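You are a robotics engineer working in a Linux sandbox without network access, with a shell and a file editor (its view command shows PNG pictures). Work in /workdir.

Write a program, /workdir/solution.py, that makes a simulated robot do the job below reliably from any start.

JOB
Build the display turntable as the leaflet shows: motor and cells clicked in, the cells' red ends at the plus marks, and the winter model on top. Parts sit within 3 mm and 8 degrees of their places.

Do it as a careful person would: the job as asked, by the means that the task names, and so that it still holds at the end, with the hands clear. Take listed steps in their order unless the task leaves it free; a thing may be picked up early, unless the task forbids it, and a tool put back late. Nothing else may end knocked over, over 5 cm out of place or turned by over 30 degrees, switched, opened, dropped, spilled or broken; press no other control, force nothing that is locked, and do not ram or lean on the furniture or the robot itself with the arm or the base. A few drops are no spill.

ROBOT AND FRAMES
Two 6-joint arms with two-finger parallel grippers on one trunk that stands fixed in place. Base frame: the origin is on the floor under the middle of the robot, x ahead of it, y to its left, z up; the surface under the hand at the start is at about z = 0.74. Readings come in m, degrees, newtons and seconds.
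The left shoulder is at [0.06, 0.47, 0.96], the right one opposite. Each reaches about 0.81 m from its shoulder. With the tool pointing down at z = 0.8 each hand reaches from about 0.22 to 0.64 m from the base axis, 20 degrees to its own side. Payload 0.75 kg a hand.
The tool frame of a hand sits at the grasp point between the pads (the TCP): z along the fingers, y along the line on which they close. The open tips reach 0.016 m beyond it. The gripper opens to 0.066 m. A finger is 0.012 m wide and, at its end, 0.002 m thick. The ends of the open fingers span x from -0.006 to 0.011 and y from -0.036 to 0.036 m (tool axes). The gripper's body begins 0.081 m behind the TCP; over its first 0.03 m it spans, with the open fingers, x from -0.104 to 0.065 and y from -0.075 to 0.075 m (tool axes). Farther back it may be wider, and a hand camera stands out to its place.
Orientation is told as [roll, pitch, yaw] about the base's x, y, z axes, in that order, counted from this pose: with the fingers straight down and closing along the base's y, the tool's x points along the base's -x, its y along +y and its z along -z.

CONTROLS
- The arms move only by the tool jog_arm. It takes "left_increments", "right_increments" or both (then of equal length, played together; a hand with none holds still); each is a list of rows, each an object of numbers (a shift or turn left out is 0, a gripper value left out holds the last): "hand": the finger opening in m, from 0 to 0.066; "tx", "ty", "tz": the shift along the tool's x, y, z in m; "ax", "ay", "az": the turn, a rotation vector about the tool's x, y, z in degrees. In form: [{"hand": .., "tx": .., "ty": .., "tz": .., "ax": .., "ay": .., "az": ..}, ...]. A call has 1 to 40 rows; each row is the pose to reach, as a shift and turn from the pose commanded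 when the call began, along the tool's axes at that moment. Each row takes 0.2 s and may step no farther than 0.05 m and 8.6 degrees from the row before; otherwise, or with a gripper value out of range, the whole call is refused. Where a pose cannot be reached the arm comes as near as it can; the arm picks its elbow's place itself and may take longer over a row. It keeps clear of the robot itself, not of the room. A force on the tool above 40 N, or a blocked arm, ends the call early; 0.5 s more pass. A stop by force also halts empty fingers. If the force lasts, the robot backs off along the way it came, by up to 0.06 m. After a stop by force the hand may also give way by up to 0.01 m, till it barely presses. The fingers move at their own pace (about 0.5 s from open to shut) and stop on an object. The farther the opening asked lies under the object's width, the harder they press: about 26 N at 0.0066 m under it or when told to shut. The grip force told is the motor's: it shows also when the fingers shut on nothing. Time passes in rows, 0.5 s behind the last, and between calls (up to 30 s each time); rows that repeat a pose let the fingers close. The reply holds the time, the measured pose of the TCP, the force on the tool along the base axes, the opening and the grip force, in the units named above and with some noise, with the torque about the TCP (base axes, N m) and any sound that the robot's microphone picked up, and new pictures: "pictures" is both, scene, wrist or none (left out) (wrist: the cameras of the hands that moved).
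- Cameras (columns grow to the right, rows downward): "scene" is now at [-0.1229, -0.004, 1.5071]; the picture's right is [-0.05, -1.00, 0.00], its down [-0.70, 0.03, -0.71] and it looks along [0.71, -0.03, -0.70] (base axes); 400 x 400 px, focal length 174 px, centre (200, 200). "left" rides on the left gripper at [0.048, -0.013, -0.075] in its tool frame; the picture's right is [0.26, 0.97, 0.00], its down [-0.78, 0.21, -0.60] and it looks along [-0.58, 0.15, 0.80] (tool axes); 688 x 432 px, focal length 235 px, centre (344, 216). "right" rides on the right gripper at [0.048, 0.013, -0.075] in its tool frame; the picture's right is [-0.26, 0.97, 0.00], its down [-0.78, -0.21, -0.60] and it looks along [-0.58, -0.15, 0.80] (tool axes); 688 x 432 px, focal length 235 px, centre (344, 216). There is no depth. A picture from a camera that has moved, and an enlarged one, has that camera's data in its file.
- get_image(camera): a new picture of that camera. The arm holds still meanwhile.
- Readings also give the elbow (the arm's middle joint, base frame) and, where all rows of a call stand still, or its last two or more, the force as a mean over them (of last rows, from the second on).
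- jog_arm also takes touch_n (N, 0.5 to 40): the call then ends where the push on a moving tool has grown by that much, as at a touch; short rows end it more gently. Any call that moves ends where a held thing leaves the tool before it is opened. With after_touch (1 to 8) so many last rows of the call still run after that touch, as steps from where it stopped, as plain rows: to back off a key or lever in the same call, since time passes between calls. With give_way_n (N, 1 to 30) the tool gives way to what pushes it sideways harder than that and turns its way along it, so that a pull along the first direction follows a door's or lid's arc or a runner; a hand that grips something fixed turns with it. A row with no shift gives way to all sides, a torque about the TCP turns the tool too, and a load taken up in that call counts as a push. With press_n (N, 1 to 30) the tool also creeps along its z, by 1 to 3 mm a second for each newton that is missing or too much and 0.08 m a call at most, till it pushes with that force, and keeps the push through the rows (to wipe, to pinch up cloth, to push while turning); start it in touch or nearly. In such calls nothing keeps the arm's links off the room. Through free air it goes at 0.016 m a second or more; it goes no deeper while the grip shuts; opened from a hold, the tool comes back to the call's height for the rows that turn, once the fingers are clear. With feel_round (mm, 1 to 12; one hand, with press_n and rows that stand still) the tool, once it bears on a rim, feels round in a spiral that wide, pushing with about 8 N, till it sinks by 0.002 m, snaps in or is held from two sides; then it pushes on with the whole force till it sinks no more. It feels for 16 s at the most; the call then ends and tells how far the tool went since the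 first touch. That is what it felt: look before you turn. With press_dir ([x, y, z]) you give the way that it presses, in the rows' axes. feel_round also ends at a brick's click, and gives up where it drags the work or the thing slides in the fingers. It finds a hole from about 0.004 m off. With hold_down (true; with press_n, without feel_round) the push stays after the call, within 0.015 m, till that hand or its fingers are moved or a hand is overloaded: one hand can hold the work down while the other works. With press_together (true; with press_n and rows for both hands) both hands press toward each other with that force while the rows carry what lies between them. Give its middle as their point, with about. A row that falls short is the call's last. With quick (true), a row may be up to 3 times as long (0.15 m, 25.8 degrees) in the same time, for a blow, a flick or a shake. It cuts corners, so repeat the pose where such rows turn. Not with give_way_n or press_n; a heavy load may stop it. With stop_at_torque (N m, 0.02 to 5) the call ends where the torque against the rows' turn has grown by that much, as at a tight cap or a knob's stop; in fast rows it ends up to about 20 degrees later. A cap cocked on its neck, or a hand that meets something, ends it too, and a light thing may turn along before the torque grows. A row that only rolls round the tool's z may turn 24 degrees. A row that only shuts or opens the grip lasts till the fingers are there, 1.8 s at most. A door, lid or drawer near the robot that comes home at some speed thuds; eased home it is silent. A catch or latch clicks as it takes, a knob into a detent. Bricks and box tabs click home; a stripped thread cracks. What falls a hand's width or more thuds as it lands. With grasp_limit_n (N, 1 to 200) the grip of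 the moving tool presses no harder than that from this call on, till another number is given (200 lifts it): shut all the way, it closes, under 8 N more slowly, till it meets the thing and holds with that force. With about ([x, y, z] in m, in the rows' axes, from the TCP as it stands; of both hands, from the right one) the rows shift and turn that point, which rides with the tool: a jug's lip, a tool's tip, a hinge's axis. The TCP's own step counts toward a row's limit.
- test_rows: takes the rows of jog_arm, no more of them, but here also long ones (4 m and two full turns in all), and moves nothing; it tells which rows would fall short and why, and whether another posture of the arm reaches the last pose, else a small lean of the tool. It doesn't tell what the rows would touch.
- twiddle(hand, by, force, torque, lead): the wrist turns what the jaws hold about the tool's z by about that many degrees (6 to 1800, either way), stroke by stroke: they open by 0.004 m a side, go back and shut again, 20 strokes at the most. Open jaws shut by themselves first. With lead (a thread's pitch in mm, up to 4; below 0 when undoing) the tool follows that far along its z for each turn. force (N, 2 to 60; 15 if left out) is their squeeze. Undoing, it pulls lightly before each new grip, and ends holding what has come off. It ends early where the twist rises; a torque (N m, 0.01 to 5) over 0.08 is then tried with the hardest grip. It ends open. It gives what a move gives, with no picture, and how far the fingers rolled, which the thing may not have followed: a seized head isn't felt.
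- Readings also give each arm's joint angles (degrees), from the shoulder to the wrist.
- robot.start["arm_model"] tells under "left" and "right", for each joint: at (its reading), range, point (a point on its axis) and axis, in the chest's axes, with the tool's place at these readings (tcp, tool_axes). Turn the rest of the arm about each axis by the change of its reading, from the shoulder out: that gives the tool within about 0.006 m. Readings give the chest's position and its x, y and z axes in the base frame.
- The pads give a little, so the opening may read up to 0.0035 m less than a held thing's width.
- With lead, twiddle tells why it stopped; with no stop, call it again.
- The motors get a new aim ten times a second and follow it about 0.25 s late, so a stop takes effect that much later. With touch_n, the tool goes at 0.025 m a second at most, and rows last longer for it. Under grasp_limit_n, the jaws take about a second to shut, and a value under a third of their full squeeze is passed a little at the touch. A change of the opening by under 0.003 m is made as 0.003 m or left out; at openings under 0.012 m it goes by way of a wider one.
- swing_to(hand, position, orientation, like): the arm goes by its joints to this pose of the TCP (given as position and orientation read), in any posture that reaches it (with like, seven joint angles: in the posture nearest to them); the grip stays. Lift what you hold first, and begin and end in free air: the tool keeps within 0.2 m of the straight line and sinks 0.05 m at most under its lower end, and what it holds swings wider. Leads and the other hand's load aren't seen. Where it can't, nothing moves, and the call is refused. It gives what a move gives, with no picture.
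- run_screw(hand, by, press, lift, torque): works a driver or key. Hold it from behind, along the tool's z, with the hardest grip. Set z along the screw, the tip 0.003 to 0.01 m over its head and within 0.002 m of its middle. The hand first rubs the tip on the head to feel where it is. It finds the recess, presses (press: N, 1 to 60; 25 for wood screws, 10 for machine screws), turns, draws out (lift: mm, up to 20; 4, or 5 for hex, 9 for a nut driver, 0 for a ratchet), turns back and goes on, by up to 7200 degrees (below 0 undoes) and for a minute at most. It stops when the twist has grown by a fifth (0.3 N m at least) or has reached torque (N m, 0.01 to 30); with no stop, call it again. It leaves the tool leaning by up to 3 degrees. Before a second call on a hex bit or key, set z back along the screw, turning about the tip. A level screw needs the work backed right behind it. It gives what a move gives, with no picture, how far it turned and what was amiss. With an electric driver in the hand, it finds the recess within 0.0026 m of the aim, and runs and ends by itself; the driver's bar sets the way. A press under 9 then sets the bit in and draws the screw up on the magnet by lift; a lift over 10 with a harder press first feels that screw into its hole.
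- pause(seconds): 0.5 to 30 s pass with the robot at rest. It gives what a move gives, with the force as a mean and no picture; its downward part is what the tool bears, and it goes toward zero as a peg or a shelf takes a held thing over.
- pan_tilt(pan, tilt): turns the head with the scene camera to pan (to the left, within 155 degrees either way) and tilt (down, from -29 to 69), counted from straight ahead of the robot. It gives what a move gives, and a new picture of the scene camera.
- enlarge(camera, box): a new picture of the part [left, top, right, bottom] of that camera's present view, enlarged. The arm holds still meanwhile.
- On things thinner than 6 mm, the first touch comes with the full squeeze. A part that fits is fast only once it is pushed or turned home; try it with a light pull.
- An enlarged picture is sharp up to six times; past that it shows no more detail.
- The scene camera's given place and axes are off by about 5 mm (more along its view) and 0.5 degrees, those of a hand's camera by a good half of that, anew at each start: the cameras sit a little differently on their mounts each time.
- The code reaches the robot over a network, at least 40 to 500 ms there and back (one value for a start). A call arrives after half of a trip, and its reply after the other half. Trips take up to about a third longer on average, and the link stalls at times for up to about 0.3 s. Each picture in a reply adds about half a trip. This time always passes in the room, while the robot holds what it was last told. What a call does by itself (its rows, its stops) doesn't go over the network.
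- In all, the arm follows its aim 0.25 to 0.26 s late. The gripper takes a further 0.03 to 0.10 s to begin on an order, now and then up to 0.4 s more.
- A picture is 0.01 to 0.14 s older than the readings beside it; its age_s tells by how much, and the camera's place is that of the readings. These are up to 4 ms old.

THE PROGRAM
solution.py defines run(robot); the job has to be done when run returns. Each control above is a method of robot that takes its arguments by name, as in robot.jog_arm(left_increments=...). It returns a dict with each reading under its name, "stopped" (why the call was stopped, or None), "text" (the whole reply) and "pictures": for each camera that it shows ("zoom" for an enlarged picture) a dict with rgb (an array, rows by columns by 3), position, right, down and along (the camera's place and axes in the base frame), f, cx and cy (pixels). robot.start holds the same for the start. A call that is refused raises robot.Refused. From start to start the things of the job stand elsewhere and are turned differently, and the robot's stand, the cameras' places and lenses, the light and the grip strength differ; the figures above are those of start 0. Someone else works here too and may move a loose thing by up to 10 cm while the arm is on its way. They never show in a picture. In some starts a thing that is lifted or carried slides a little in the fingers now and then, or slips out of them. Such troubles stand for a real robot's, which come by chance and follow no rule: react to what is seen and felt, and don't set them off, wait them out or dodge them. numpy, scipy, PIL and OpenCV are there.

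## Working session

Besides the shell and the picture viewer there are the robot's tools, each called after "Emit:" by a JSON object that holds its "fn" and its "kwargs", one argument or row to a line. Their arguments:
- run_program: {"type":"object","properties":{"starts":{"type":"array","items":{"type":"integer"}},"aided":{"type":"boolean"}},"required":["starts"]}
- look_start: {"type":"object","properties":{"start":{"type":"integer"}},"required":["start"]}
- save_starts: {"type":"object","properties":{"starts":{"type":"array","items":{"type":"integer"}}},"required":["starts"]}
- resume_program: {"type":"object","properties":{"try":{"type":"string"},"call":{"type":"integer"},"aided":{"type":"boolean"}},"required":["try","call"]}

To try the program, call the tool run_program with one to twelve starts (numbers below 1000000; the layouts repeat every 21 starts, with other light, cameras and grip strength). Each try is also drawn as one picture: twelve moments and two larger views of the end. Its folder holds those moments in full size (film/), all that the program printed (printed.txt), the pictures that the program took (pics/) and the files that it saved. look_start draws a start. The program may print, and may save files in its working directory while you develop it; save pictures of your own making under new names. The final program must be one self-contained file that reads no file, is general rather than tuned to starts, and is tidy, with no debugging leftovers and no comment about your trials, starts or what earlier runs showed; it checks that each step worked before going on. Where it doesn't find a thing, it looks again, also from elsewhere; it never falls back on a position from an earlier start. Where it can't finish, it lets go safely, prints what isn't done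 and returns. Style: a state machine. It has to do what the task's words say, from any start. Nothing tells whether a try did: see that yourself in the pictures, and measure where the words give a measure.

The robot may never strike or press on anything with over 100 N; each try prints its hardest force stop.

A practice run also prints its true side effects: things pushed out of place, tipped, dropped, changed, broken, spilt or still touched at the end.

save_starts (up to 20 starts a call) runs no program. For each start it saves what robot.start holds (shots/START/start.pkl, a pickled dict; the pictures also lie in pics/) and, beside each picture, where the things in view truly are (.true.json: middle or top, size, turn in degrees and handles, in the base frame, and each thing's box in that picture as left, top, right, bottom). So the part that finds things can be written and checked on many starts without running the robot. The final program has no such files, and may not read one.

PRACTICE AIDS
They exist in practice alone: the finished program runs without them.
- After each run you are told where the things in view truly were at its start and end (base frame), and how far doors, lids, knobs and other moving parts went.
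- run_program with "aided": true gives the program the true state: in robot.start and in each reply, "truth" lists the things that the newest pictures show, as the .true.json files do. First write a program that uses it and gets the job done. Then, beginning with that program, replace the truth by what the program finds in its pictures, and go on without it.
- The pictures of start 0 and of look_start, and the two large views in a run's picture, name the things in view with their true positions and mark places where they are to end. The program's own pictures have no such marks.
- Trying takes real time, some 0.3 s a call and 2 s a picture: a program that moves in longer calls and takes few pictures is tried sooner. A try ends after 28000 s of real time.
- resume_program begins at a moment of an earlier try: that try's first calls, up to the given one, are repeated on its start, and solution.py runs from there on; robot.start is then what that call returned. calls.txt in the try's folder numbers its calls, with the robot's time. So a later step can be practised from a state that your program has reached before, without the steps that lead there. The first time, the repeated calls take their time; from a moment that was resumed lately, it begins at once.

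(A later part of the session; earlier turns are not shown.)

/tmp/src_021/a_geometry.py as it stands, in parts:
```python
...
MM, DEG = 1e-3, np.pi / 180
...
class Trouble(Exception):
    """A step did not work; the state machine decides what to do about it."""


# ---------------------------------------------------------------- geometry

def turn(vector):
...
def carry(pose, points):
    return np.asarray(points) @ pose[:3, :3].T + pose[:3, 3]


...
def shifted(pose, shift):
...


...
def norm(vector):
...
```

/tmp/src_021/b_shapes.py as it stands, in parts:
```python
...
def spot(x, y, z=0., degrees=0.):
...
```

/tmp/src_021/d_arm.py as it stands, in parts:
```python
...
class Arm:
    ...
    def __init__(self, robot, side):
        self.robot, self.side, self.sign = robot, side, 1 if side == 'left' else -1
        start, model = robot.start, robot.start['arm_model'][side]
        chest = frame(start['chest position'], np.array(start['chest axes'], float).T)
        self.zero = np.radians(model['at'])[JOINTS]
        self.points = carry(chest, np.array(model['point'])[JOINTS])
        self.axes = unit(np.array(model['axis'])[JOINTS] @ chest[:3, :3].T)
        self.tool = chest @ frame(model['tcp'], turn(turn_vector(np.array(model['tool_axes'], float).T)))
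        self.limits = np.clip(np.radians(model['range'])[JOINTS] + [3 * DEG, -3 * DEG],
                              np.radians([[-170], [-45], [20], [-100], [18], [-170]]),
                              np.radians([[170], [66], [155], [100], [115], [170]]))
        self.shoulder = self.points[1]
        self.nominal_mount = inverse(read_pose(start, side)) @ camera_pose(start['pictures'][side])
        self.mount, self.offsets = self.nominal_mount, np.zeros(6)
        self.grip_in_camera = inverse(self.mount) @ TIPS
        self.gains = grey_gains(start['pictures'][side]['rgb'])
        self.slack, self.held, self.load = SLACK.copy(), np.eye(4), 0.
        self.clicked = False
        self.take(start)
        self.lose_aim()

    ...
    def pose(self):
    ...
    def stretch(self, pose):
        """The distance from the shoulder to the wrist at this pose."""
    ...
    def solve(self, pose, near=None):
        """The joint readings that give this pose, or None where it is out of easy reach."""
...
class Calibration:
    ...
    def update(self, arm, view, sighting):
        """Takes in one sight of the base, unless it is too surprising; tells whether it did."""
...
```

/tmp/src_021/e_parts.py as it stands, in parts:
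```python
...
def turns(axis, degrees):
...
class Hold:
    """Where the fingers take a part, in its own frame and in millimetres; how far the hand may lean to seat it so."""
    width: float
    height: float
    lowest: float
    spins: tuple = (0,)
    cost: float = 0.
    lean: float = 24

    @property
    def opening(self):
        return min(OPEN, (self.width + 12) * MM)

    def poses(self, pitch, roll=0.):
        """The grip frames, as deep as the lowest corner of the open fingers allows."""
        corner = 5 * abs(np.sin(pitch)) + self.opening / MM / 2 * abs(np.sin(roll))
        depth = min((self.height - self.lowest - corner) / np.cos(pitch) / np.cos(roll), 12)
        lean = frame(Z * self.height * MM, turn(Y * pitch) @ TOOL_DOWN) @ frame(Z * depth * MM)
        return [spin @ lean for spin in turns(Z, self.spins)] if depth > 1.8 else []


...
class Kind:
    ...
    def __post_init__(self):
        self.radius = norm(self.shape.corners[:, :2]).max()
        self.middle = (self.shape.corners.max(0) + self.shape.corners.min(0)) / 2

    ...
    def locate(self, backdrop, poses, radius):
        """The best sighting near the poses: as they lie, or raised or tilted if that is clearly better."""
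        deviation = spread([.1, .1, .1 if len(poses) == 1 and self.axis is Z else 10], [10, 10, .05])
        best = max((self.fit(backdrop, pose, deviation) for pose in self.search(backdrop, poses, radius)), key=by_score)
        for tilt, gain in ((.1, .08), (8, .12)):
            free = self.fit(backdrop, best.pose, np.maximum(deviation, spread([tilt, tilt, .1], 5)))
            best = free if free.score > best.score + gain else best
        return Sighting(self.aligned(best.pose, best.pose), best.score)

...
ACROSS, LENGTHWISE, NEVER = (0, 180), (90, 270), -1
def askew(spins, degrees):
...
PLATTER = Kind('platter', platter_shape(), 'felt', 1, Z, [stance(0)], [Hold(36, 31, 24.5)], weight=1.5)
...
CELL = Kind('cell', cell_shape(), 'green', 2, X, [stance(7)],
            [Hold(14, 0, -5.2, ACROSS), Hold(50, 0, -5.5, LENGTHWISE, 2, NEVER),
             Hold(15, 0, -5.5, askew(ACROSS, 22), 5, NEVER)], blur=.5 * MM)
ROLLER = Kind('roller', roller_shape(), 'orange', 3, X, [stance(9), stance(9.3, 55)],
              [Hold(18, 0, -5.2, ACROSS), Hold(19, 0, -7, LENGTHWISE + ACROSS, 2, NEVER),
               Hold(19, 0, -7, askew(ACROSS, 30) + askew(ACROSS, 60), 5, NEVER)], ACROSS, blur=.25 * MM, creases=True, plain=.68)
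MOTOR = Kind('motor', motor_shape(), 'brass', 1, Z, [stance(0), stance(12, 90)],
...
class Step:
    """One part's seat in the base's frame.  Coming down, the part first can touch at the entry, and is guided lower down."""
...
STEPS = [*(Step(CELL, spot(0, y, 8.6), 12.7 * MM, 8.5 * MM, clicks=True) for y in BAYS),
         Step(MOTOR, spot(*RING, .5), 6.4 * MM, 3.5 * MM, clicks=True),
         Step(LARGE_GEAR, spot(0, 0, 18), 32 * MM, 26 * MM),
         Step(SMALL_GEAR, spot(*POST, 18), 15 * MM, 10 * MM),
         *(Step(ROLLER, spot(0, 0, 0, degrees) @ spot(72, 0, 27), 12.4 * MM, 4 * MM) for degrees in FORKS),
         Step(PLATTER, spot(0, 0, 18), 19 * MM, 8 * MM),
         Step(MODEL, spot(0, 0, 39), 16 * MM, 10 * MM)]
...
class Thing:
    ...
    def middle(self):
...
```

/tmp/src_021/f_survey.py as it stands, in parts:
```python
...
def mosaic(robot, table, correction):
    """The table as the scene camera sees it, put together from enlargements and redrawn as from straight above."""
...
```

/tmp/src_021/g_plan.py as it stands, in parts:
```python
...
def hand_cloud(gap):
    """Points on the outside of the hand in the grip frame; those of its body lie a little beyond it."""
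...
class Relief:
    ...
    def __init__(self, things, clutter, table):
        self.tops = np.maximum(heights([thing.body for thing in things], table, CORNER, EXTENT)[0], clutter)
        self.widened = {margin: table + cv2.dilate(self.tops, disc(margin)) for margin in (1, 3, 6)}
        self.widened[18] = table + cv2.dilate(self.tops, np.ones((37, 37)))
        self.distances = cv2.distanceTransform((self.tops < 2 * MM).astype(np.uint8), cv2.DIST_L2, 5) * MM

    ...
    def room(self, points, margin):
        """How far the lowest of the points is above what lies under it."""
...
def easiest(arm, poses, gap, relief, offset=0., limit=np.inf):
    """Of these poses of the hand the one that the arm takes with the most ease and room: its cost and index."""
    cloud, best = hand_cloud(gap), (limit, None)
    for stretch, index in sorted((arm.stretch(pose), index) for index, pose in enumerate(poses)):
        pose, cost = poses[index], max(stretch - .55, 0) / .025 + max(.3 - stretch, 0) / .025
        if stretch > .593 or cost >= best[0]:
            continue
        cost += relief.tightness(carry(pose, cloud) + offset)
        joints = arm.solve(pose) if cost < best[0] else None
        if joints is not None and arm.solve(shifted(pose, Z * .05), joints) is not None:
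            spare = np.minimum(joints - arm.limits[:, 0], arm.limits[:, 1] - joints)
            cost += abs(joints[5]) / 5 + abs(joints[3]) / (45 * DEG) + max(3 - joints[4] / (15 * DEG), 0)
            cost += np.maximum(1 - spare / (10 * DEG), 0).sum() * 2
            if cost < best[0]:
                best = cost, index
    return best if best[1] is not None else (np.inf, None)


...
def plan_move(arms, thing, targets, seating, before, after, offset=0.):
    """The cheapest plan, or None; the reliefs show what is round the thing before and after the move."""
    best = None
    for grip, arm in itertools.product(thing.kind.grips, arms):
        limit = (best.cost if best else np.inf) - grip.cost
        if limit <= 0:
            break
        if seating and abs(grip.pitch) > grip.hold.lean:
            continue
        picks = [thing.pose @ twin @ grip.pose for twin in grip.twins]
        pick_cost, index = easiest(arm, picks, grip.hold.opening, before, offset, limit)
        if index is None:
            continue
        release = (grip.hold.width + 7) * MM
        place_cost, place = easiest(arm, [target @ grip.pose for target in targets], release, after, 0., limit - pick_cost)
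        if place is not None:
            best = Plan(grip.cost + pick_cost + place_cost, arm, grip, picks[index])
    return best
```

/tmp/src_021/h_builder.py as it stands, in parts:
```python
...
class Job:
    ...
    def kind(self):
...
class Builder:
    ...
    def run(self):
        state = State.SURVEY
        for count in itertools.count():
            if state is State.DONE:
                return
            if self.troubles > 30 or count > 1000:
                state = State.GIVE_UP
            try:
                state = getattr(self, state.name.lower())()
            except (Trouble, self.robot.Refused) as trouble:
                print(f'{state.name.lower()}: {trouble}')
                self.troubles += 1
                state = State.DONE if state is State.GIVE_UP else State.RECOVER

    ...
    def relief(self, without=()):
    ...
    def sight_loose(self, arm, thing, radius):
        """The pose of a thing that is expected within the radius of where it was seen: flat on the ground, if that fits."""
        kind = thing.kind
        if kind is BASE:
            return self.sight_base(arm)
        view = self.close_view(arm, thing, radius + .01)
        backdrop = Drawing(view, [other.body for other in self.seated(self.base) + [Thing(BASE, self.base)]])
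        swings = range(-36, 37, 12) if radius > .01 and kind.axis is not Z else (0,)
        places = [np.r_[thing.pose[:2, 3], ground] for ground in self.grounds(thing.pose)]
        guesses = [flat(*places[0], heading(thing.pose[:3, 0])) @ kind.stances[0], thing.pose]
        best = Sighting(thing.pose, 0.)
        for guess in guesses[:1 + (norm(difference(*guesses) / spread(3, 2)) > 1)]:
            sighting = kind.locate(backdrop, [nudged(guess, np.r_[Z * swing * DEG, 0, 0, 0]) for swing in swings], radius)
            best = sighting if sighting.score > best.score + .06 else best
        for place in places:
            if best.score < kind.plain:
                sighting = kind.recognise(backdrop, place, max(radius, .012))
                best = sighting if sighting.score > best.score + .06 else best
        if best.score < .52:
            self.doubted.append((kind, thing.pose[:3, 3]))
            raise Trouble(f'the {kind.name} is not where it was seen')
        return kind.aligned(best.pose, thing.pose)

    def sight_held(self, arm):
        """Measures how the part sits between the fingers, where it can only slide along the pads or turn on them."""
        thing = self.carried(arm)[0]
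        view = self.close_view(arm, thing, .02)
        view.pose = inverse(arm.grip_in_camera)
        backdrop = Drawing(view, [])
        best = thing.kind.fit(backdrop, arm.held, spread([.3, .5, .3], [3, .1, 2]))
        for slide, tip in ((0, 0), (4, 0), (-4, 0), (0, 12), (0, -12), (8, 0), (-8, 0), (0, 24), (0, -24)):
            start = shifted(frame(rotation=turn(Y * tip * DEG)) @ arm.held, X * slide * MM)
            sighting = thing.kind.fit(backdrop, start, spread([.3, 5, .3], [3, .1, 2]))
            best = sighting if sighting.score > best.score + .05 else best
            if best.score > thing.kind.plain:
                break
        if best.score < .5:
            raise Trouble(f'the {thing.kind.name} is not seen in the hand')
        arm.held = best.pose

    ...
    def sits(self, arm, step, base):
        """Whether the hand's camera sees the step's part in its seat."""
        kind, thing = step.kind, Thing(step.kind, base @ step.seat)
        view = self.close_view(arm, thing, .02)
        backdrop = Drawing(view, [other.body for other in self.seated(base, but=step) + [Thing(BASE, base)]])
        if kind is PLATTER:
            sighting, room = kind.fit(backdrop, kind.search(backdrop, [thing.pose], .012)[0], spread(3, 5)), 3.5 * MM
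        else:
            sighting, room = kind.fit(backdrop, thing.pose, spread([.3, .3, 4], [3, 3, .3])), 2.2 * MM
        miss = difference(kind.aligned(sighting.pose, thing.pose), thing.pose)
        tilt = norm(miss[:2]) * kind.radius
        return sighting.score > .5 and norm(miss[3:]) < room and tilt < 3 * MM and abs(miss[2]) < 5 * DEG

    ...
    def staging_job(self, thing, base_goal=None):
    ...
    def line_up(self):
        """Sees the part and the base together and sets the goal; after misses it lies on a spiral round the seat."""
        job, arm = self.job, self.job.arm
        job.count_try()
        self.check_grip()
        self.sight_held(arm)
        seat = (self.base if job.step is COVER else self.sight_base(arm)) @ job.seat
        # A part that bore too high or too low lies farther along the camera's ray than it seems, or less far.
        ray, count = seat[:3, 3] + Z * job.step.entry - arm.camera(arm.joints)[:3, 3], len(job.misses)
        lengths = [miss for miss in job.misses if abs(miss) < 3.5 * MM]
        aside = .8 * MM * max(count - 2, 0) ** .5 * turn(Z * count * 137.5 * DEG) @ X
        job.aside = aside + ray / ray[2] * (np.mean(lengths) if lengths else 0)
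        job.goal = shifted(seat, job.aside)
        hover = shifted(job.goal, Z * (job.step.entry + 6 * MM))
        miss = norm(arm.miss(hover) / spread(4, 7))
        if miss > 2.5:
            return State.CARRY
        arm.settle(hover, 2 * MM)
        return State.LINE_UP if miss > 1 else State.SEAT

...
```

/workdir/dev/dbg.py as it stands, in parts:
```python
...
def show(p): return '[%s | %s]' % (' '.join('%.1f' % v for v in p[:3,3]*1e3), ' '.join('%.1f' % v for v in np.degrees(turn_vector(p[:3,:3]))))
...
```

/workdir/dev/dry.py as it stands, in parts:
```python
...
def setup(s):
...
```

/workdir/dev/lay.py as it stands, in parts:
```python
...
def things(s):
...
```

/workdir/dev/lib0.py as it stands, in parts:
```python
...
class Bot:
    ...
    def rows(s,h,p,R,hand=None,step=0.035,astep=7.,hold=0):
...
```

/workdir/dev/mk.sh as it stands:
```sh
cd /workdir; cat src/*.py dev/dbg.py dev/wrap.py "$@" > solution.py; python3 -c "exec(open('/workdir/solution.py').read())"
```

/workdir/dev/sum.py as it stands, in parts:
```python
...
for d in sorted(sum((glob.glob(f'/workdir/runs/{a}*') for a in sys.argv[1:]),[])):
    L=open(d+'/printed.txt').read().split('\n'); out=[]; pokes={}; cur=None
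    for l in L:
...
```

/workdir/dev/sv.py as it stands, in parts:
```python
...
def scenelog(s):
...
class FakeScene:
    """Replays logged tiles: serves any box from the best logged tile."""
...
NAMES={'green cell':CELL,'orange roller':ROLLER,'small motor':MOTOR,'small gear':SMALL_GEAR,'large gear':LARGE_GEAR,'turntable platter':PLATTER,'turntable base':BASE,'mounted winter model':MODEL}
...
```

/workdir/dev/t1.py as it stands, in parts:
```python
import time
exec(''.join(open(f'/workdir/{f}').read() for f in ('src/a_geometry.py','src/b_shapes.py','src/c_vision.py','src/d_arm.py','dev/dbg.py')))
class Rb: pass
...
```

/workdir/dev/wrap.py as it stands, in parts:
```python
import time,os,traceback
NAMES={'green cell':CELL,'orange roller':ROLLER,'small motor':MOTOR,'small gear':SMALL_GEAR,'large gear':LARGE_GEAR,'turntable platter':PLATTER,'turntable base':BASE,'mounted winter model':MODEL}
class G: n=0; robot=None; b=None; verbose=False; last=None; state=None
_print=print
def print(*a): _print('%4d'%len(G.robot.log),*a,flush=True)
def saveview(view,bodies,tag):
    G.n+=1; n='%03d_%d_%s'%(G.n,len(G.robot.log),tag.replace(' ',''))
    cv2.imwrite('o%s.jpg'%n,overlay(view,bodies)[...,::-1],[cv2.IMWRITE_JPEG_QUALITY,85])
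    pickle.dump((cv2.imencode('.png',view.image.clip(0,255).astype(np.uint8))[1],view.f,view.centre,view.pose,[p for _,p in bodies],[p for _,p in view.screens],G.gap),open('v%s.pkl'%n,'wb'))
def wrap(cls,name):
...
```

```bash
cd /workdir; python3 - <<'E'
import re
def sub(f,a,b,n=1):
    s=open(f).read(); assert s.count(a)>=1,(f,a); open(f,'w').write(s.replace(a,b))
sub('src/e_parts.py',"((.1, .08), (8, .12))","((.1, .08), (8, .2))")
sub('src/e_parts.py',"Step(PLATTER, spot(0, 0, 18), 19 * MM, 8 * MM)","Step(PLATTER, spot(0, 0, 18), 19 * MM, 4 * MM)")
sub('src/e_parts.py',"        self.radius = norm(self.shape.corners[:, :2]).max()\n","        self.faint = .69 * self.plain\n        self.radius = norm(self.shape.corners[:, :2]).max()\n")
sub('src/h_builder.py',"if best.score < .52:","if best.score < kind.faint:")
sub('src/h_builder.py',"if best.score < .5:","if best.score < thing.kind.faint:")
sub('src/h_builder.py',"return sighting.score > .5 and norm","return sighting.score > kind.faint and norm")
sub('src/h_builder.py',"if abs(miss) < 3.5 * MM]","if -2 * MM < miss < 3.5 * MM]")
sub('src/h_builder.py',"except (Trouble, self.robot.Refused) as trouble:","except (Trouble, self.robot.Refused, *BAD_DATA) as trouble:")
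sub('src/a_geometry.py','''decides what to do about it."""
''','''decides what to do about it."""


BAD_DATA = ValueError, IndexError, cv2.error
''')
sub('dev/wrap.py',"def print(*a): _print('%4d'%len(G.robot.log),*a,flush=True)","""def print(*a):
    with open('dev.txt','a') as f:
        _print('%4d'%len(G.robot.log),*a,file=f)
        if sys.exc_info()[0] and issubclass(sys.exc_info()[0],BAD_DATA): _print(traceback.format_exc(),file=f)""")
sub('dev/wrap.py',"import time,os,traceback","import time,os,sys,traceback")
sub('dev/sum.py',"L=open(d+'/printed.txt')","L=open(d+('/dev.txt' if glob.glob(d+'/dev.txt') else '/printed.txt'))")
E
sh dev/mk.sh; ls runs/021_start12 | head -80 | tr '\n' ' '; grep -n "cannot be taken" -B12 runs/021_start12/printed.txt | cut -c1-220
```

```text
calls.txt film film.png log.pkl o001_12_survey.jpg o002_79_loosecell.jpg o003_81_loosecell.jpg o004_98_heldcell.jpg o005_124_survey.jpg o006_126_loosecell.jpg o007_128_loosecell.jpg o008_141_heldcell.jpg o009_164_loosemotor.jpg o010_178_survey.jpg o011_180_loosemotor.jpg o012_182_loosemotor.jpg o013_185_loosemotor.jpg o014_197_heldmotor.jpg o015_212_looselargegear.jpg o016_216_looselargegear.jpg o017_239_looselargegear.jpg o018_241_looselargegear.jpg o019_251_heldlargegear.jpg o020_262_heldlargegear.jpg o021_265_heldlargegear.jpg o022_272_heldlargegear.jpg o023_280_heldlargegear.jpg o024_290_heldlargegear.jpg o025_306_sitslargegear.jpg o026_309_loosesmallgear.jpg o027_313_loosesmallgear.jpg o028_340_loosesmallgear.jpg o029_342_loosesmallgear.jpg o030_358_heldsmallgear.jpg o031_375_sitssmallgear.jpg o032_378_looseroller.jpg o033_382_looseroller.jpg o034_395_heldroller.jpg o035_410_sitsroller.jpg o036_414_looseroller.jpg o037_418_looseroller.jpg o038_431_heldroller.jpg o039_449_sitsroller.jpg o040_451_looseroller.jpg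 o041_457_looseroller.jpg o042_479_looseroller.jpg o043_481_looseroller.jpg o044_492_heldroller.jpg o045_507_sitsroller.jpg o046_511_sitslargegear.jpg o047_512_sitssmallgear.jpg o048_513_sitsroller.jpg o049_514_sitsroller.jpg o050_515_sitsroller.jpg o051_517_looseplatter.jpg o052_519_looseplatter.jpg o053_530_heldplatter.jpg o054_553_sitsplatter.jpg o055_555_loosemodel.jpg o056_557_loosemodel.jpg o057_575_heldmodel.jpg o058_593_sitsmodel.jpg pics printed.txt solution.py state113.pkl state124.pkl state160.pkl state178.pkl state209.pkl state237.pkl state306.pkl state338.pkl state375.pkl state38.pkl state410.pkl state449.pkl state477.pkl state507.pkl state515.pkl 32-  79     loose cell 0.98 0.99 1.00 mm[4.23 -0.08 0.22] deg[-0.0 0.0 1.3] z 7.0 tilt 0
33-  81     loose cell 0.95 0.99 0.99 mm[0.04 0.11 -0.01] deg[-0.0 0.0 -0.0] z 7.0 tilt 0
34-  86     sink mm[0.87 0.05 7.56] deg[-0.6 -0.9 0.1] F [ 2.3 -1.   1.2] | 4
35-  89     sink mm[-0.39 -0.10 -0.03] deg[-0.4 -0.8 0.1] F [-4.6  2.9  1.5] | 3
36-  92 CARRY t=210/160
37-  98     held cell 0.98 0.98 mm[0.63 0.08 1.23] deg[0.0 0.1 0.1] gap 13.0
38-  99     base left 0.96 749 mm[-1.01 -0.09 0.40] deg[-0.1 0.1 -0.2] 
39-  99 SEAT t=226/177 cell 0 [0. 0. 0.] [ 62.  32. 100.  -9.  35. -65.]
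40- 107       HEARD snap F [-2.7  3.3  8.3]
41- 109     sink mm[1.20 -0.34 0.29] deg[-0.2 0.0 -0.1] F [-4.6  9.5 15.8] | 0.3,0.3,17.2/1 -0.3,1.7,12.8/1 -0.9,0.4,9.6/1 0.6,0.3,7.1/2 1.0,0.0,5.3/7 0.9,0.0,3.6/6 1.0,0.1,2.2/7 1.1,-0.1,0.9/8 1.2,-0.3,0.5/12 1.2,-0.3,0
42- 109     press 22 dz 0.0 F [-4.6  9.5 15.8] [] 
43- 112 CHECK t=244/194
44: 113 choose: the cell cannot be taken where it lies
```

View /workdir/runs/021_start12/o001_12_survey.jpg

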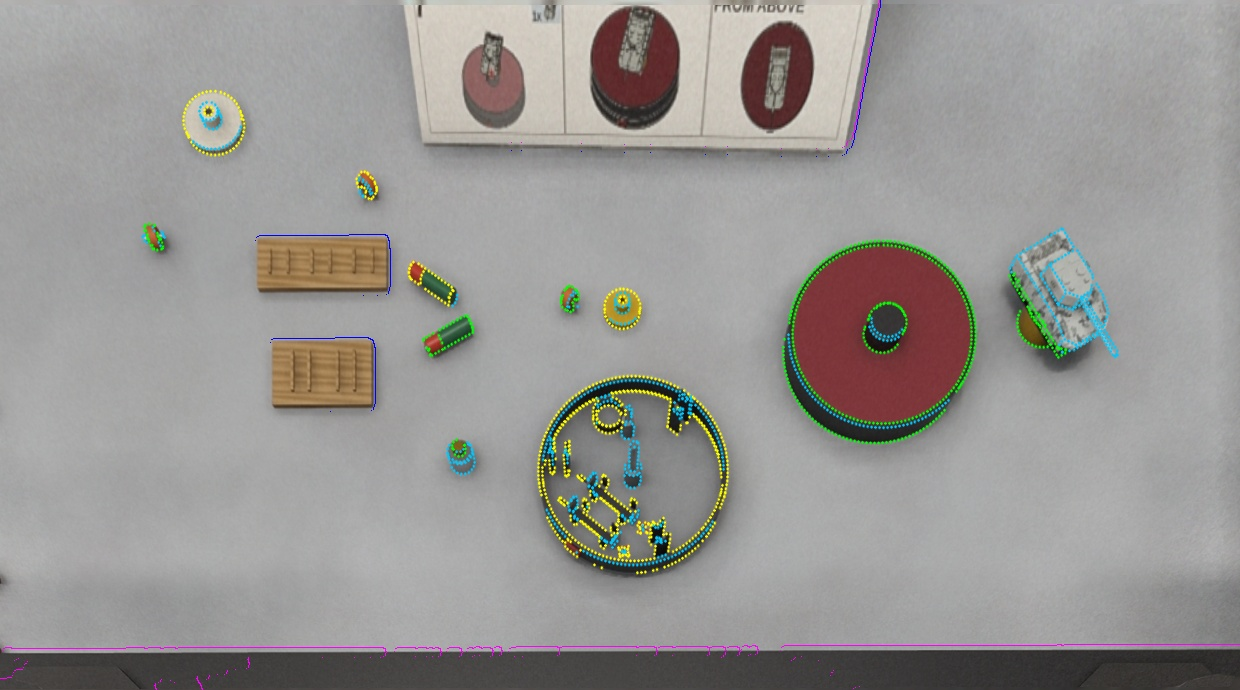

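```bash
cd /workdir; cat dev/sv.py dev/lay.py; python3 - <<'E'
import sys; sys.path.insert(0,'dev'); import lay
for s in (6,11,13,12):
    print(s,[(t['name'][:8]+t['name'][-4:],round(t['centre'][0],3),round(t['centre'][1],3),round(t['yaw'])) for t in lay.things(s) if t['centre'][1]<.6])
E
```

```text
exec(open('/workdir/dev/lv.py').read())
def scenelog(s):
    log=pickle.load(open(f'/workdir/runs/008_start{s}/log.pkl','rb'))
    whole=[r['pictures']['scene'] for n,k,r,c in log if n=='pan_tilt'][0]; tiles=[r['pictures']['zoom'] for n,k,r,c in log if n=='enlarge']
    T=[]
    for n,k,r,c in log:
        for t in r.get('truth',[]):
            if not any(u['name']==t['name'] and np.allclose(u['centre'],t['centre'],atol=2e-3) for u in T): T.append(t)
    return whole,tiles,T
class FakeScene:
    """Replays logged tiles: serves any box from the best logged tile."""
    def __init__(s,whole,tiles): s.whole,s.tiles,s.n=whole,tiles,0
    def pan_tilt(s,**k): return dict(pictures=dict(scene=s.whole))
    def enlarge(s,camera,box):
        s.n+=1; return dict(pictures=dict(zoom=s.tiles[min(s.n,len(s.tiles))-1]))
NAMES={'green cell':CELL,'orange roller':ROLLER,'small motor':MOTOR,'small gear':SMALL_GEAR,'large gear':LARGE_GEAR,'turntable platter':PLATTER,'turntable base':BASE,'mounted winter model':MODEL}
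def drawsurvey(sv):
    im=overlay(sv.view,[t.body for t in sv.things],g=1); c=sv.clutter(); 
    for lo,col in ((.005,(0,0,255)),(.02,(255,0,255))):
        m=(c>lo).astype(np.uint8); im[(cv2.dilate(m,np.ones((3,3)))-m)>0]=col
    return np.ascontiguousarray(np.rot90(im))
import json,glob,numpy as np
L,R=np.array([.06,.47]),np.array([.06,-.47])
RAD={'small gear':17,'large gear':28,'orange roller':12,'small motor':12,'green cell':26,'turntable platter':91,'mounted winter model':70,'cell rest':35,'roller rest':35}
def things(s):
    T=[]
    for f in glob.glob(f'shots/{s}/pics/*.true.json'):
        d=json.load(open(f)); d=d if isinstance(d,list) else d.get('things',d)
        for t in d:
            if not any(u['name']==t['name'] and np.allclose(u['centre'],t['centre'],atol=1e-3) for u in T): T.append(t)
    return T
if __name__=='__main__':
  for s in range(20):
    T=things(s); b=[t for t in T if t['name']=='turntable base'][0]; c=np.array(b['centre'][:2])
    sm=[t for t in T if t['name'] in ('small gear','large gear','orange roller','small motor','green cell')]
    d=sorted((round(min(np.linalg.norm(np.array(t['centre'][:2])-a) for a in (L,R)),3),t['name'].split()[-1][:4]+('R' if t['centre'][1]<0 else '')) for t in sm)
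    best=None
    for x in np.arange(.305,.45,.005):
        for y in np.arange(-.03,.15,.005):
            p=np.array([x,y]); clear=min(np.linalg.norm(p-t['centre'][:2])-RAD[t['name']]/1e3-.092 for t in T if t['name'] in RAD)
            cost=max(np.linalg.norm(p-L)-.51,np.linalg.norm(p-R)-.58)
            if clear>.012 and (best is None or cost<best[0]): best=(round(cost,3),round(x,3),round(y,3))
    big=[round(np.linalg.norm(np.array(t['centre'][:2])-R),2) for t in T if t['name'] in('turntable platter','mounted winter model')]
    print(s,len(sm),'base %.3f %.3f'%(np.linalg.norm(c-L),np.linalg.norm(c-R)),[float(v) for v in best or []],' '.join('%s%.2f'%(n,v) for v,n in d if v>.56 or n[-1]=='R'),'|',*big)
  print([(t['name'],t['size']) for t in T if 'rest' in t['name'] or 'leaf' in t['name']], set(t['name'] for t in T))
6 [('turntablbase', 0.495, -0.035, -88), ('small gegear', 0.711, 0.28, -90), ('large gegear', 0.386, 0.277, 85), ('orange rller', 0.662, 0.351, 121), ('orange rller', 0.393, 0.173, -127), ('orange rller', 0.621, 0.176, -35), ('turntabltter', 0.392, -0.28, -177), ('mounted odel', 0.624, -0.405, -106), ('small mootor', 0.543, 0.139, -166), ('green cecell', 0.54, 0.295, -170), ('green cecell', 0.509, 0.208, 173), ('cell resrest', 0.501, 0.305, -96), ('roller rrest', 0.606, 0.285, -90), ('turntablflet', 0.746, -0.09, -80)]
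11 [('turntablbase', 0.388, -0.035, -178), ('small gegear', 0.565, 0.391, -43), ('large gegear', 0.603, 0.113, -93), ('orange rller', 0.724, 0.268, -85), ('orange rller', 0.52, 0.075, -148), ('orange rller', 0.629, 0.035, 85), ('turntabltter', 0.481, -0.272, 8), ('mounted odel', 0.532, -0.466, 38), ('small mootor', 0.493, 0.179, -148), ('green cecell', 0.412, 0.345, -144), ('green cecell', 0.347, 0.184, -21), ('cell resrest', 0.496, 0.285, -90), ('roller rrest', 0.606, 0.285, -90)]
13 [('turntablbase', 0.518, -0.046, -174), ('small gegear', 0.706, 0.359, -45), ('large gegear', 0.369, 0.223, -136), ('orange rller', 0.653, -0.056, 29), ('orange rller', 0.457, 0.177, 144), ('orange rller', 0.321, 0.006, 12), ('turntabltter', 0.585, -0.264, -85), ('mounted odel', 0.56, -0.461, 179), ('small mootor', 0.451, 0.111, -3), ('green cecell', 0.557, 0.231, -36), ('green cecell', 0.587, 0.14, 124), ('cell resrest', 0.496, 0.285, -90)]
12 [('turntablbase', 0.384, -0.024, -129), ('small gegear', 0.56, -0.015, 26), ('large gegear', 0.749, 0.395, -27), ('orange rller', 0.565, 0.037, -135), ('orange rller', 0.629, 0.45, 99), ('orange rller', 0.679, 0.239, -29), ('turntabltter', 0.518, -0.267, -88), ('mounted odel', 0.532, -0.442, -60), ('small mootor', 0.409, 0.145, 22), ('green cecell', 0.583, 0.175, 57), ('green cecell', 0.53, 0.159, 120), ('cell resrest', 0.496, 0.285, -90), ('roller rrest', 0.606, 0.285, -90)]
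```

```bash
cd /workdir; cat > dev/rs.py <<'E'
import sys,time; sys.path.insert(0,'/workdir/dev')
exec(open('/workdir/dev/sv.py').read())
KINDS=list(NAMES.values())
class R:
    Refused=KeyError
def load(f,s=0):
    r=R(); r.start=pickle.load(open(f'/workdir/shots/{s}/start.pkl','rb')); b=Builder(r); d=pickle.load(open(f,'rb'))
    for a,x in zip(b.arms,d['arms']): a.__dict__.update(x)
    c=b.calibration; c.state,c.covariance,c.mounts=d['cal']; b.correction=d['correction']; b.calibrated=True
    b.loose=[Thing(KINDS[k],p) for k,p in d['loose']]; b.clutter=cv2.imdecode(d['clutter'],-1).astype(np.float32)/1e4; b.done=[STEPS[i] for i in d['done']]; b.clicked=[STEPS[i] for i in d['clicked']]; b.inspected=d['inspected']
    return b
def why(b,thing):
    rel=b.relief(without=[thing]); rows=[]
    for g in thing.kind.grips:
        for arm in b.arms:
            for tw in g.twins:
                p=thing.pose@tw@g.pose
                if arm.stretch(p)<.62 and arm.solve(p) is not None: rows.append((round(arm.stretch(p),3),round(g.cost,1),g.hold.width,g.pitch,arm.side,[round(rel.room(carry(p,hand_cloud(g.hold.opening)),m)*1e3,1) for m in (1,3,6)],arm.solve(shifted(p,Z*.05)) is not None))
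    return rows
E
python3 - <<'E'
exec(open('/workdir/dev/rs.py').read())
b=load('runs/021_start12/state113.pkl')
c=[t for t in b.loose if t.kind is CELL][0]; print(show(c.pose))
for r in sorted(why(b,c),key=lambda r:r[0])[:25]: print(r)
exec(open('/workdir/dev/dry.py').read().split("if __name__")[0])
for s,k,xy in ((6,CELL,(.54,.295)),(11,ROLLER,(.724,.268)),(13,ROLLER,(.653,-.056))):
    b=setup(s); t=min((t for t in b.loose if t.kind is k),key=lambda t:norm(t.middle[:2]-xy)); print(s)
    for r in sorted(why(b,t),key=lambda r:r[0])[:12]: print(r)
E
```

```text
[526.0 156.7 744.8 | -1.8 1.1 117.8]
(np.float64(0.446), 6.6, 14, -40, 'left', [np.float64(-2.9), np.float64(-2.9), np.float64(-2.9)], True)
(np.float64(0.446), 6.6, 14, 40, 'left', [np.float64(-16.3), np.float64(-16.3), np.float64(-16.3)], True)
(np.float64(0.463), 4.8, 14, -32, 'left', [np.float64(-0.9), np.float64(-0.9), np.float64(-0.9)], True)
(np.float64(0.463), 4.8, 14, 32, 'left', [np.float64(-0.9), np.float64(-0.9), np.float64(-0.9)], True)
(np.float64(0.472), 8.3, 15, -24, 'left', [np.float64(-1.4), np.float64(-1.4), np.float64(-1.4)], True)
(np.float64(0.472), 8.3, 15, 24, 'left', [np.float64(-1.4), np.float64(-1.4), np.float64(-1.4)], True)
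(np.float64(0.48), 13.5, 15, -48, 'left', [np.float64(-17.1), np.float64(-17.1), np.float64(-17.1)], True)
(np.float64(0.48), 13.5, 15, 48, 'left', [np.float64(-35.9), np.float64(-35.9), np.float64(-35.9)], True)
(np.float64(0.483), 3.3, 14, -24, 'left', [np.float64(-0.9), np.float64(-0.9), np.float64(-0.9)], True)
(np.float64(0.483), 3.3, 14, 24, 'left', [np.float64(-0.9), np.float64(-0.9), np.float64(-0.9)], True)
(np.float64(0.485), 8.2, 15, -16, 'left', [np.float64(-1.3), np.float64(-1.3), np.float64(-1.3)], True)
(np.float64(0.486), 11.6, 15, -40, 'left', [np.float64(-3.4), np.float64(-3.4), np.float64(-3.4)], True)
(np.float64(0.486), 11.6, 15, 40, 'left', [np.float64(-16.9), np.float64(-16.9), np.float64(-16.9)], True)
(np.float64(0.491), 3.2, 14, -16, 'left', [np.float64(-1.2), np.float64(-1.2), np.float64(-1.2)], True)
(np.float64(0.491), 3.2, 14, 16, 'left', [np.float64(-1.2), np.float64(-1.2), np.float64(-1.2)], True)
(np.float64(0.495), 9.8, 15, -32, 'left', [np.float64(-1.4), np.float64(-1.4), np.float64(-1.4)], True)
(np.float64(0.495), 9.8, 15, 32, 'left', [np.float64(-1.4), np.float64(-1.4), np.float64(-1.4)], True)
(np.float64(0.499), 7.0, 15, -16, 'left', [np.float64(-1.4), np.float64(-1.4), np.float64(-1.4)], True)
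(np.float64(0.499), 7.0, 15, 16, 'left', [np.float64(-1.4), np.float64(-1.4), np.float64(-1.4)], True)
(np.float64(0.506), 2.0, 14, -16, 'left', [np.float64(-1.0), np.float64(-1.0), np.float64(-1.0)], True)
(np.float64(0.506), 2.0, 14, 16, 'left', [np.float64(-1.0), np.float64(-1.0), np.float64(-1.0)], True)
(np.float64(0.506), 8.2, 15, -16, 'left', [np.float64(-1.3), np.float64(-1.3), np.float64(-1.3)], True)
(np.float64(0.506), 8.2, 15, 16, 'left', [np.float64(-1.3), np.float64(-1.3), np.float64(-1.3)], True)
(np.float64(0.507), 8.3, 15, -24, 'left', [np.float64(-1.4), np.float64(-1.4), np.float64(-1.4)], True)
(np.float64(0.507), 8.3, 15, 24, 'left', [np.float64(-1.4), np.float64(-1.4), np.float64(-1.4)], True)
6
(np.float64(0.401), 6.6, 14, -40, 'left', [np.float64(-9.2), np.float64(-9.2), np.float64(-9.2)], True)
(np.float64(0.401), 6.6, 14, 40, 'left', [np.float64(-9.2), np.float64(-9.2), np.float64(-9.2)], True)
(np.float64(0.418), 4.8, 14, -32, 'left', [np.float64(-9.2), np.float64(-9.2), np.float64(-9.2)], True)
(np.float64(0.418), 4.8, 14, 32, 'left', [np.float64(-9.2), np.float64(-9.2), np.float64(-9.2)], True)
(np.float64(0.426), 8.3, 15, -24, 'left', [np.float64(-7.0), np.float64(-9.5), np.float64(-9.5)], True)
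(np.float64(0.438), 13.5, 15, -48, 'left', [np.float64(-9.5), np.float64(-9.5), np.float64(-9.5)], True)
(np.float64(0.438), 13.5, 15, 48, 'left', [np.float64(-30.6), np.float64(-30.6), np.float64(-30.6)], True)
(np.float64(0.439), 3.3, 14, -24, 'left', [np.float64(-9.2), np.float64(-9.2), np.float64(-9.2)], True)
(np.float64(0.439), 3.3, 14, 24, 'left', [np.float64(-9.2), np.float64(-9.2), np.float64(-9.2)], True)
(np.float64(0.439), 8.2, 15, -16, 'left', [np.float64(-6.1), np.float64(-9.8), np.float64(-9.8)], True)
(np.float64(0.443), 11.6, 15, -40, 'left', [np.float64(-9.5), np.float64(-9.5), np.float64(-9.5)], True)
(np.float64(0.443), 11.6, 15, 40, 'left', [np.float64(-11.6), np.float64(-11.6), np.float64(-11.6)], True)
11
(np.float64(0.555), 9.8, 19, -40, 'left', [np.float64(-8.8), np.float64(-8.8), np.float64(-8.8)], True)
(np.float64(0.555), 9.8, 19, 40, 'left', [np.float64(-26.3), np.float64(-26.3), np.float64(-26.3)], True)
(np.float64(0.557), 10.5, 19, -48, 'left', [np.float64(-10.6), np.float64(-10.6), np.float64(-10.6)], True)
(np.float64(0.557), 10.5, 19, 48, 'left', [np.float64(-28.1), np.float64(-28.1), np.float64(-28.1)], True)
(np.float64(0.562), 11.0, 19, -32, 'left', [np.float64(2.7), np.float64(2.7), np.float64(2.7)], True)
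(np.float64(0.562), 11.0, 19, 32, 'left', [np.float64(-7.4), np.float64(-7.4), np.float64(-8.7)], True)
(np.float64(0.563), 11.6, 19, -40, 'left', [np.float64(2.0), np.float64(2.0), np.float64(2.0)], True)
(np.float64(0.563), 11.6, 19, 40, 'left', [np.float64(-9.1), np.float64(-9.1), np.float64(-9.1)], True)
(np.float64(0.572), 8.0, 19, -32, 'left', [np.float64(3.8), np.float64(3.8), np.float64(3.8)], True)
(np.float64(0.572), 8.0, 19, 32, 'left', [np.float64(-7.3), np.float64(-7.3), np.float64(-7.3)], True)
(np.float64(0.573), 8.6, 19, -40, 'left', [np.float64(2.0), np.float64(2.0), np.float64(2.0)], True)
(np.float64(0.573), 8.6, 19, 40, 'left', [np.float64(-9.1), np.float64(-9.1), np.float64(-9.1)], True)
13
```

```bash
cd /workdir; python3 - <<'E'
exec(open('/workdir/dev/rs.py').read())
import lay
for t in lay.things(6):
    if 'cell' in t['name']: print(t['name'],t['centre'],t['size'],t['yaw'],t.get('tilt'))
for s in range(20):
    for t in lay.things(s):
        if t['name'] in NAMES and abs(t.get('tilt',0))>3: print(s,t['name'],t['centre'],t['tilt'])
whole,tiles,T=scenelog(6)
v=mosaic(FakeScene(whole,tiles),.74,np.zeros(3))
im=np.rot90(v.image.clip(0,255).astype(np.uint8))[120:480,150:560]
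cv2.imwrite('/tmp/a.png',cv2.resize(im[...,::-1],None,fx=2,fy=2,interpolation=cv2.INTER_CUBIC))
E
```

```text
green cell [0.54, 0.295, 0.752] [0.05, 0.014, 0.014] -170.0 122
green cell [0.509, 0.208, 0.747] [0.05, 0.014, 0.014] 173.0 0
cell rest [0.501, 0.305, 0.745] [0.1, 0.064, 0.01] -96.0 0
1 green cell [0.463, 0.222, 0.751] 15
4 green cell [0.442, 0.292, 0.75] 8
5 orange roller [0.473, 0.369, 0.749] 43
6 green cell [0.54, 0.295, 0.752] 122
7 green cell [0.442, 0.277, 0.747] 149
16 green cell [0.556, 0.329, 0.747] 56
18 green cell [0.587, 0.296, 0.751] 10
```

View /tmp/a.png

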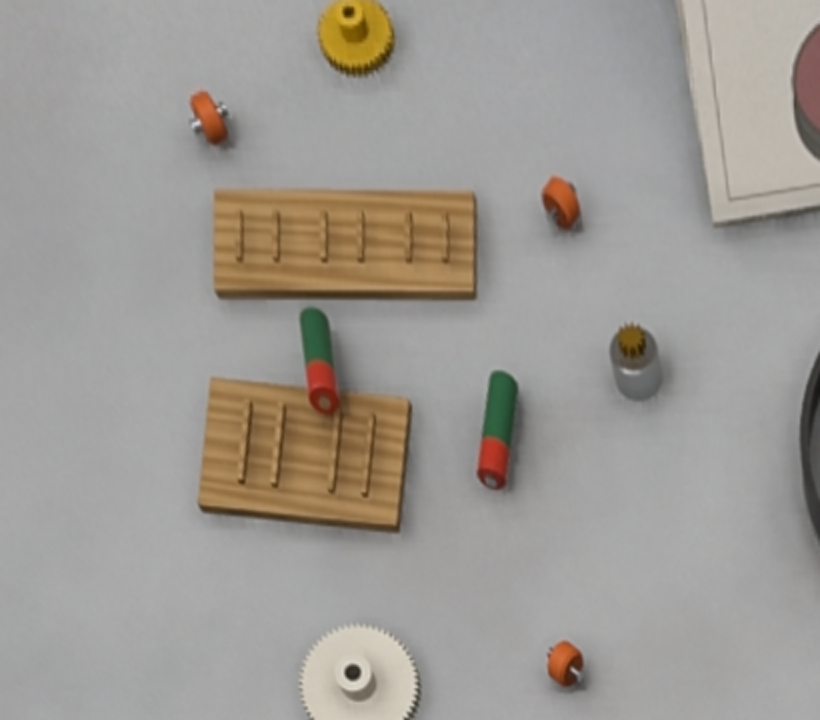

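```bash
cd /workdir; python3 - <<'E'
exec(open('/workdir/dev/rs.py').read())
exec(open('/workdir/dev/dry.py').read().split("if __name__")[0])
b=setup(13); t=min((t for t in b.loose if t.kind is ROLLER),key=lambda t:norm(t.middle[:2]-(.653,-.056)))
arm=b.right; print(arm.shoulder, np.degrees(arm.limits).T)
rows=[]
lim=arm.limits.copy(); arm.limits=np.radians([[-180,180]]*6)
for g in ROLLER.grips:
    for tw in g.twins:
        p=t.pose@tw@g.pose
        if arm.stretch(p)<.63:
            j=arm.solve(p); rows.append((round(arm.stretch(p),3),g.pitch,g.hold.width,None if j is None else np.degrees(j).round()))
for r in sorted(rows,key=lambda r:r[0])[:30]: print(r)
for s in range(20):
    T=lay.things(s)
    d=[(round(min(norm(np.array(t['centre'][:2])-a.shoulder[:2]) for a in b.arms),3),t['name'][-6:]) for t in T if t['name'] in NAMES]
    print(s,[(float(a),c) for a,c in sorted(d)[::-1][:3]])
b=setup(11)
for t in b.loose:
    if t.kind is ROLLER: print(show(t.pose), b.staging_job(t) is not None, len(why(b,t)))
E
```

```text
[ 0.06 -0.47  0.96] [[-170.  -45.   20. -100.   18. -170.]
 [ 170.   66.  155.  100.  115.  170.]]
(np.float64(0.57), -48, 18, array([ 37.,  67.,  49., -19.,  17.,  23.]))
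(np.float64(0.57), 48, 18, array([  37.,   66.,   52.,  -22.,   16., -154.]))
(np.float64(0.572), -48, 19, array([ 37.,  67.,  48., -18.,  18.,  23.]))
(np.float64(0.572), 48, 19, array([  37.,   67.,   51.,  -21.,   16., -155.]))
(np.float64(0.587), -40, 19, array([34., 70., 38.,  5., 32.,  4.]))
(np.float64(0.587), 40, 19, array([  34.,   69.,   42.,    6.,   29., -176.]))
(np.float64(0.588), -48, 19, array([ 29.,  73.,  37.,  42.,  34., -58.]))
(np.float64(0.588), 48, 19, array([ 29.,  72.,  40.,  45.,  33., 119.]))
(np.float64(0.59), -40, 18, array([36., 71., 35., -8., 34., 12.]))
(np.float64(0.59), 40, 18, array([  36.,   70.,   40.,   -9.,   31., -167.]))
(np.float64(0.591), -40, 19, array([36., 72., 34., -8., 35., 12.]))
(np.float64(0.591), 40, 19, array([  36.,   70.,   39.,   -9.,   32., -167.]))
(np.float64(0.593), -40, 19, array([ 38.,  73.,  32., -20.,  38.,  18.]))
(np.float64(0.593), 40, 19, array([  38.,   71.,   37.,  -22.,   35., -160.]))
(np.float64(0.603), -40, 19, array([ 32.,  81.,  14.,  14.,  51., -35.]))
(np.float64(0.603), 40, 19, array([ 32.,  75.,  26.,  15.,  44., 142.]))
(np.float64(0.604), -40, 19, None)
(np.float64(0.604), 40, 19, array([ 27.,  78.,  24.,  37.,  47., 132.]))
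(np.float64(0.605), -40, 19, None)
(np.float64(0.605), 40, 19, array([ 30.,  78.,  23.,  26.,  46., 138.]))
(np.float64(0.608), -48, 19, None)
(np.float64(0.608), 48, 19, None)
(np.float64(0.61), -32, 19, None)
(np.float64(0.61), 32, 19, None)
(np.float64(0.612), -32, 18, None)
(np.float64(0.612), 32, 18, None)
(np.float64(0.614), -32, 19, None)
(np.float64(0.614), 32, 19, None)
(np.float64(0.614), -40, 19, None)
(np.float64(0.614), 40, 19, None)
0 [(0.662, 'e base'), (0.64, 'e gear'), (0.587, 'l gear')]
1 [(0.661, 'e gear'), (0.64, 'roller'), (0.626, 'e base')]
2 [(0.709, 'l gear'), (0.67, 'e gear'), (0.619, 'e base')]
3 [(0.706, 'e base'), (0.692, 'roller'), (0.676, 'roller')]
4 [(0.686, 'roller'), (0.611, 'e base'), (0.598, 'e gear')]
5 [(0.708, 'l gear'), (0.688, 'e base'), (0.651, 'roller')]
6 [(0.678, 'l gear'), (0.633, 'roller'), (0.615, 'e base')]
7 [(0.666, 'e gear'), (0.643, 'roller'), (0.607, ' motor')]
8 [(0.692, 'roller'), (0.661, 'e gear'), (0.651, 'e base')]
9 [(0.693, 'e gear'), (0.67, 'e base'), (0.593, 'roller')]
10 [(0.682, 'e base'), (0.592, 'roller'), (0.57, 'l gear')]
11 [(0.716, 'roller'), (0.694, 'roller'), (0.65, 'e gear')]
12 [(0.693, 'e gear'), (0.676, 'l gear'), (0.665, 'roller')]
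13 [(0.723, 'roller'), (0.655, 'l gear'), (0.624, 'e base')]
14 [(0.694, 'roller'), (0.684, 'e base'), (0.656, ' model')]
15 [(0.668, 'e base'), (0.55, 'e gear'), (0.533, 'roller')]
16 [(0.685, 'e base'), (0.674, 'roller'), (0.589, 'e gear')]
17 [(0.655, 'e base'), (0.627, 'roller'), (0.587, 'roller')]
18 [(0.682, 'e base'), (0.654, 'roller'), (0.606, 'roller')]
19 [(0.661, 'e gear'), (0.647, 'roller'), (0.645, 'l gear')]
[724.0 268.0 749.0 | 0.0 0.0 -85.0] True 13
[520.0 75.0 749.0 | 0.0 0.0 -148.0] True 175
[629.0 35.0 749.0 | 0.0 0.0 85.0] False 0
```

```bash
cd /workdir; python3 - <<'E'
import pickle
d=pickle.load(open('shots/0/start.pkl','rb')); print(d['arm_model']['left']['range'], d['arm_model']['left']['point'], d['arm_model']['left']['tcp'])
E
grep -n "66\b" dev/*.py | head; grep -h "out of reach\|fall short\|nearest" runs/0[01]*/printed.txt | sort | uniq -c | sort -rn | head -10 | cut -c1-300
```

```text
[[-175.0, 175.0], [-104.0, 70.0], [0.0, 0.0], [2.0, 178.0], [-175.0, 175.0], [-105.0, 126.0], [-175.0, 175.0]] [[0.06, 0.47, -0.048], [0.06, 0.47, 0.0], [0.06, 0.47, 0.0], [0.1448, 0.3955, 0.2843], [0.2934, 0.2651, 0.2542], [0.3677, 0.1999, 0.2391], [0.3663, 0.201, 0.1344]] [0.3652, 0.2019, 0.0394]
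dev/an7b.py:11:    D=[o for o in out if o['s']==s and o['h']==h and o['med']<.5 and np.degrees(o['q'][1])<66]
dev/e3.py:24:    for g in (0.066,0.05,0.035,0.02,0.01,0.0):
dev/e6.py:13:    M=[.371,-.353,.766]; P=[.577,-.265,.76]
dev/fitfinger.py:25:    gaps=[.066,.0499,.0351,.02,.0099]
dev/ortho.py:4:    xs=np.arange(.85,.15,-res); ys=np.arange(.56,-.66,-res); X,Y=np.meshgrid(xs,ys,indexing='ij'); P=np.dstack([X,Y,0*X+z])
dev/t1.py:12:            v=View(pic,np.eye(4),a.gains); bd=Drawing(v,[]); fs=fingers_shape(.066); g0=inverse(a.nominal_mount)@TIPS
```

```bash
cd /workdir; python3 - <<'E'
def sub(f,a,b,n=1):
    s=open(f).read(); assert s.count(a)>=1,(f,a); open(f,'w').write(s.replace(a,b))
sub('src/e_parts.py',"((.1, .08), (8, .2))","((.1, .08), (8, (1 - self.plain) / 2))")
sub('src/d_arm.py',"[3 * DEG, -3 * DEG]","[.5 * DEG, -.5 * DEG]")
sub('src/d_arm.py',"[[-170], [-45], [20], [-100], [18], [-170]]","[[-172], [-45], [18], [-102], [10], [-172]]")
sub('src/d_arm.py',"[[170], [66], [155], [100], [115], [170]]","[[172], [70], [157], [102], [117], [172]]")
sub('src/g_plan.py',"""            cost += np.maximum(1 - spare / (10 * DEG), 0).sum() * 2
            if cost < best[0]:""","""            cost += np.maximum(1 - spare / (12 * DEG), 0).sum() * 3
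            if cost < best[0] and spare.min() > DEG:""")
sub('src/g_plan.py',"""    best = None
    for grip, arm""","""    best, sunken = None, before.table - carry(thing.pose, thing.kind.shape.corners)[:, 2].min()
    offset = offset + Z * max(sunken, 0)
    for grip, arm""")
sub('src/g_plan.py',"        self.tops = np.maximum(","        self.table = table\n        self.tops = np.maximum(")
sub('src/e_parts.py',"    lean: float = 24\n","    lean: float = 24\n    shifts: tuple = (0,)\n")
sub('src/e_parts.py',"return [spin @ lean for spin in turns(Z, self.spins)] if depth > 1.8 else []","return [spot(shift, 0, 0, spin) @ lean for shift in self.shifts for spin in self.spins] if depth > 1.8 else []")
sub('src/e_parts.py',"""             Hold(15, 0, -5.5, askew(ACROSS, 22), 5, NEVER)]""","""             Hold(14, 0, -5.2, ACROSS, 4, NEVER, (-9, 9, -17, 17)), Hold(15, 0, -5.5, askew(ACROSS, 22), 5, NEVER),
             Hold(14, 0, -2, ACROSS, 8, NEVER, (0, -9, 9))]""")
sub('src/e_parts.py',"""askew(ACROSS, 30) + askew(ACROSS, 60), 5, NEVER)], ACROSS""","""askew(ACROSS, 30) + askew(ACROSS, 60), 5, NEVER), Hold(19, 0, -2, range(0, 360, 30), 8, NEVER)],
              ACROSS""")
E
sh dev/mk.sh; timeout 550 python3 dev/dry.py 6 11 13 2 5 3
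```

```text
6 3s basR>(0.33 0.04)-16/3 celL0/2 celL>(0.48 0.19)0/4 celL0/1 motL-8/2 larL0/0 smaL>(0.58 0.41)-32/8 smaL0/0 rolL0/2 rolL8/5 rolL-24/6 plaR0/1 modR-8/2
11 4s basR>(0.33 0.04)-8/1 celL0/3 celL0/1 motL0/1 larL>(0.49 0.16)-24/5 larL0/0 smaL0/0 rolL-8/6 rolL>(0.58 0.40)-32/14 rolL0/2 rolL>(0.49 0.16)-40/20 rolL0/2 plaR0/1 modR0/1
13 12s rolL>(0.28 0.18)0/1 basR>(0.32 0.03)-16/3 celL0/2 celL-16/4 motL0/1 larL0/0 smaL>(0.58 0.37)-24/6 smaL0/0 rolL0/2 rolL0/2 TROUBLE the roller cannot be taken where it lies
2 1s celL>(0.41 0.19)0/0 basR>(0.33 0.04)-16/3 celL0/2
5 1s motL>(0.44 0.16)0/0 basR>(0.33 0.04)-32/9 celL0/2
3 5s larL>(0.42 0.19)-8/2 motL>(0.34 0.19)0/0 basR>(0.33 0.04)-40/13 celL0/3 celL0/1 motL0/0 larL0/0 smaR-8/2 rolL0/6 rolL>(0.50 0.18)32/10 rolL0/2 rolL>(0.58 0.41)-32/15 rolL0/2 plaR0/1 modR0/2
```

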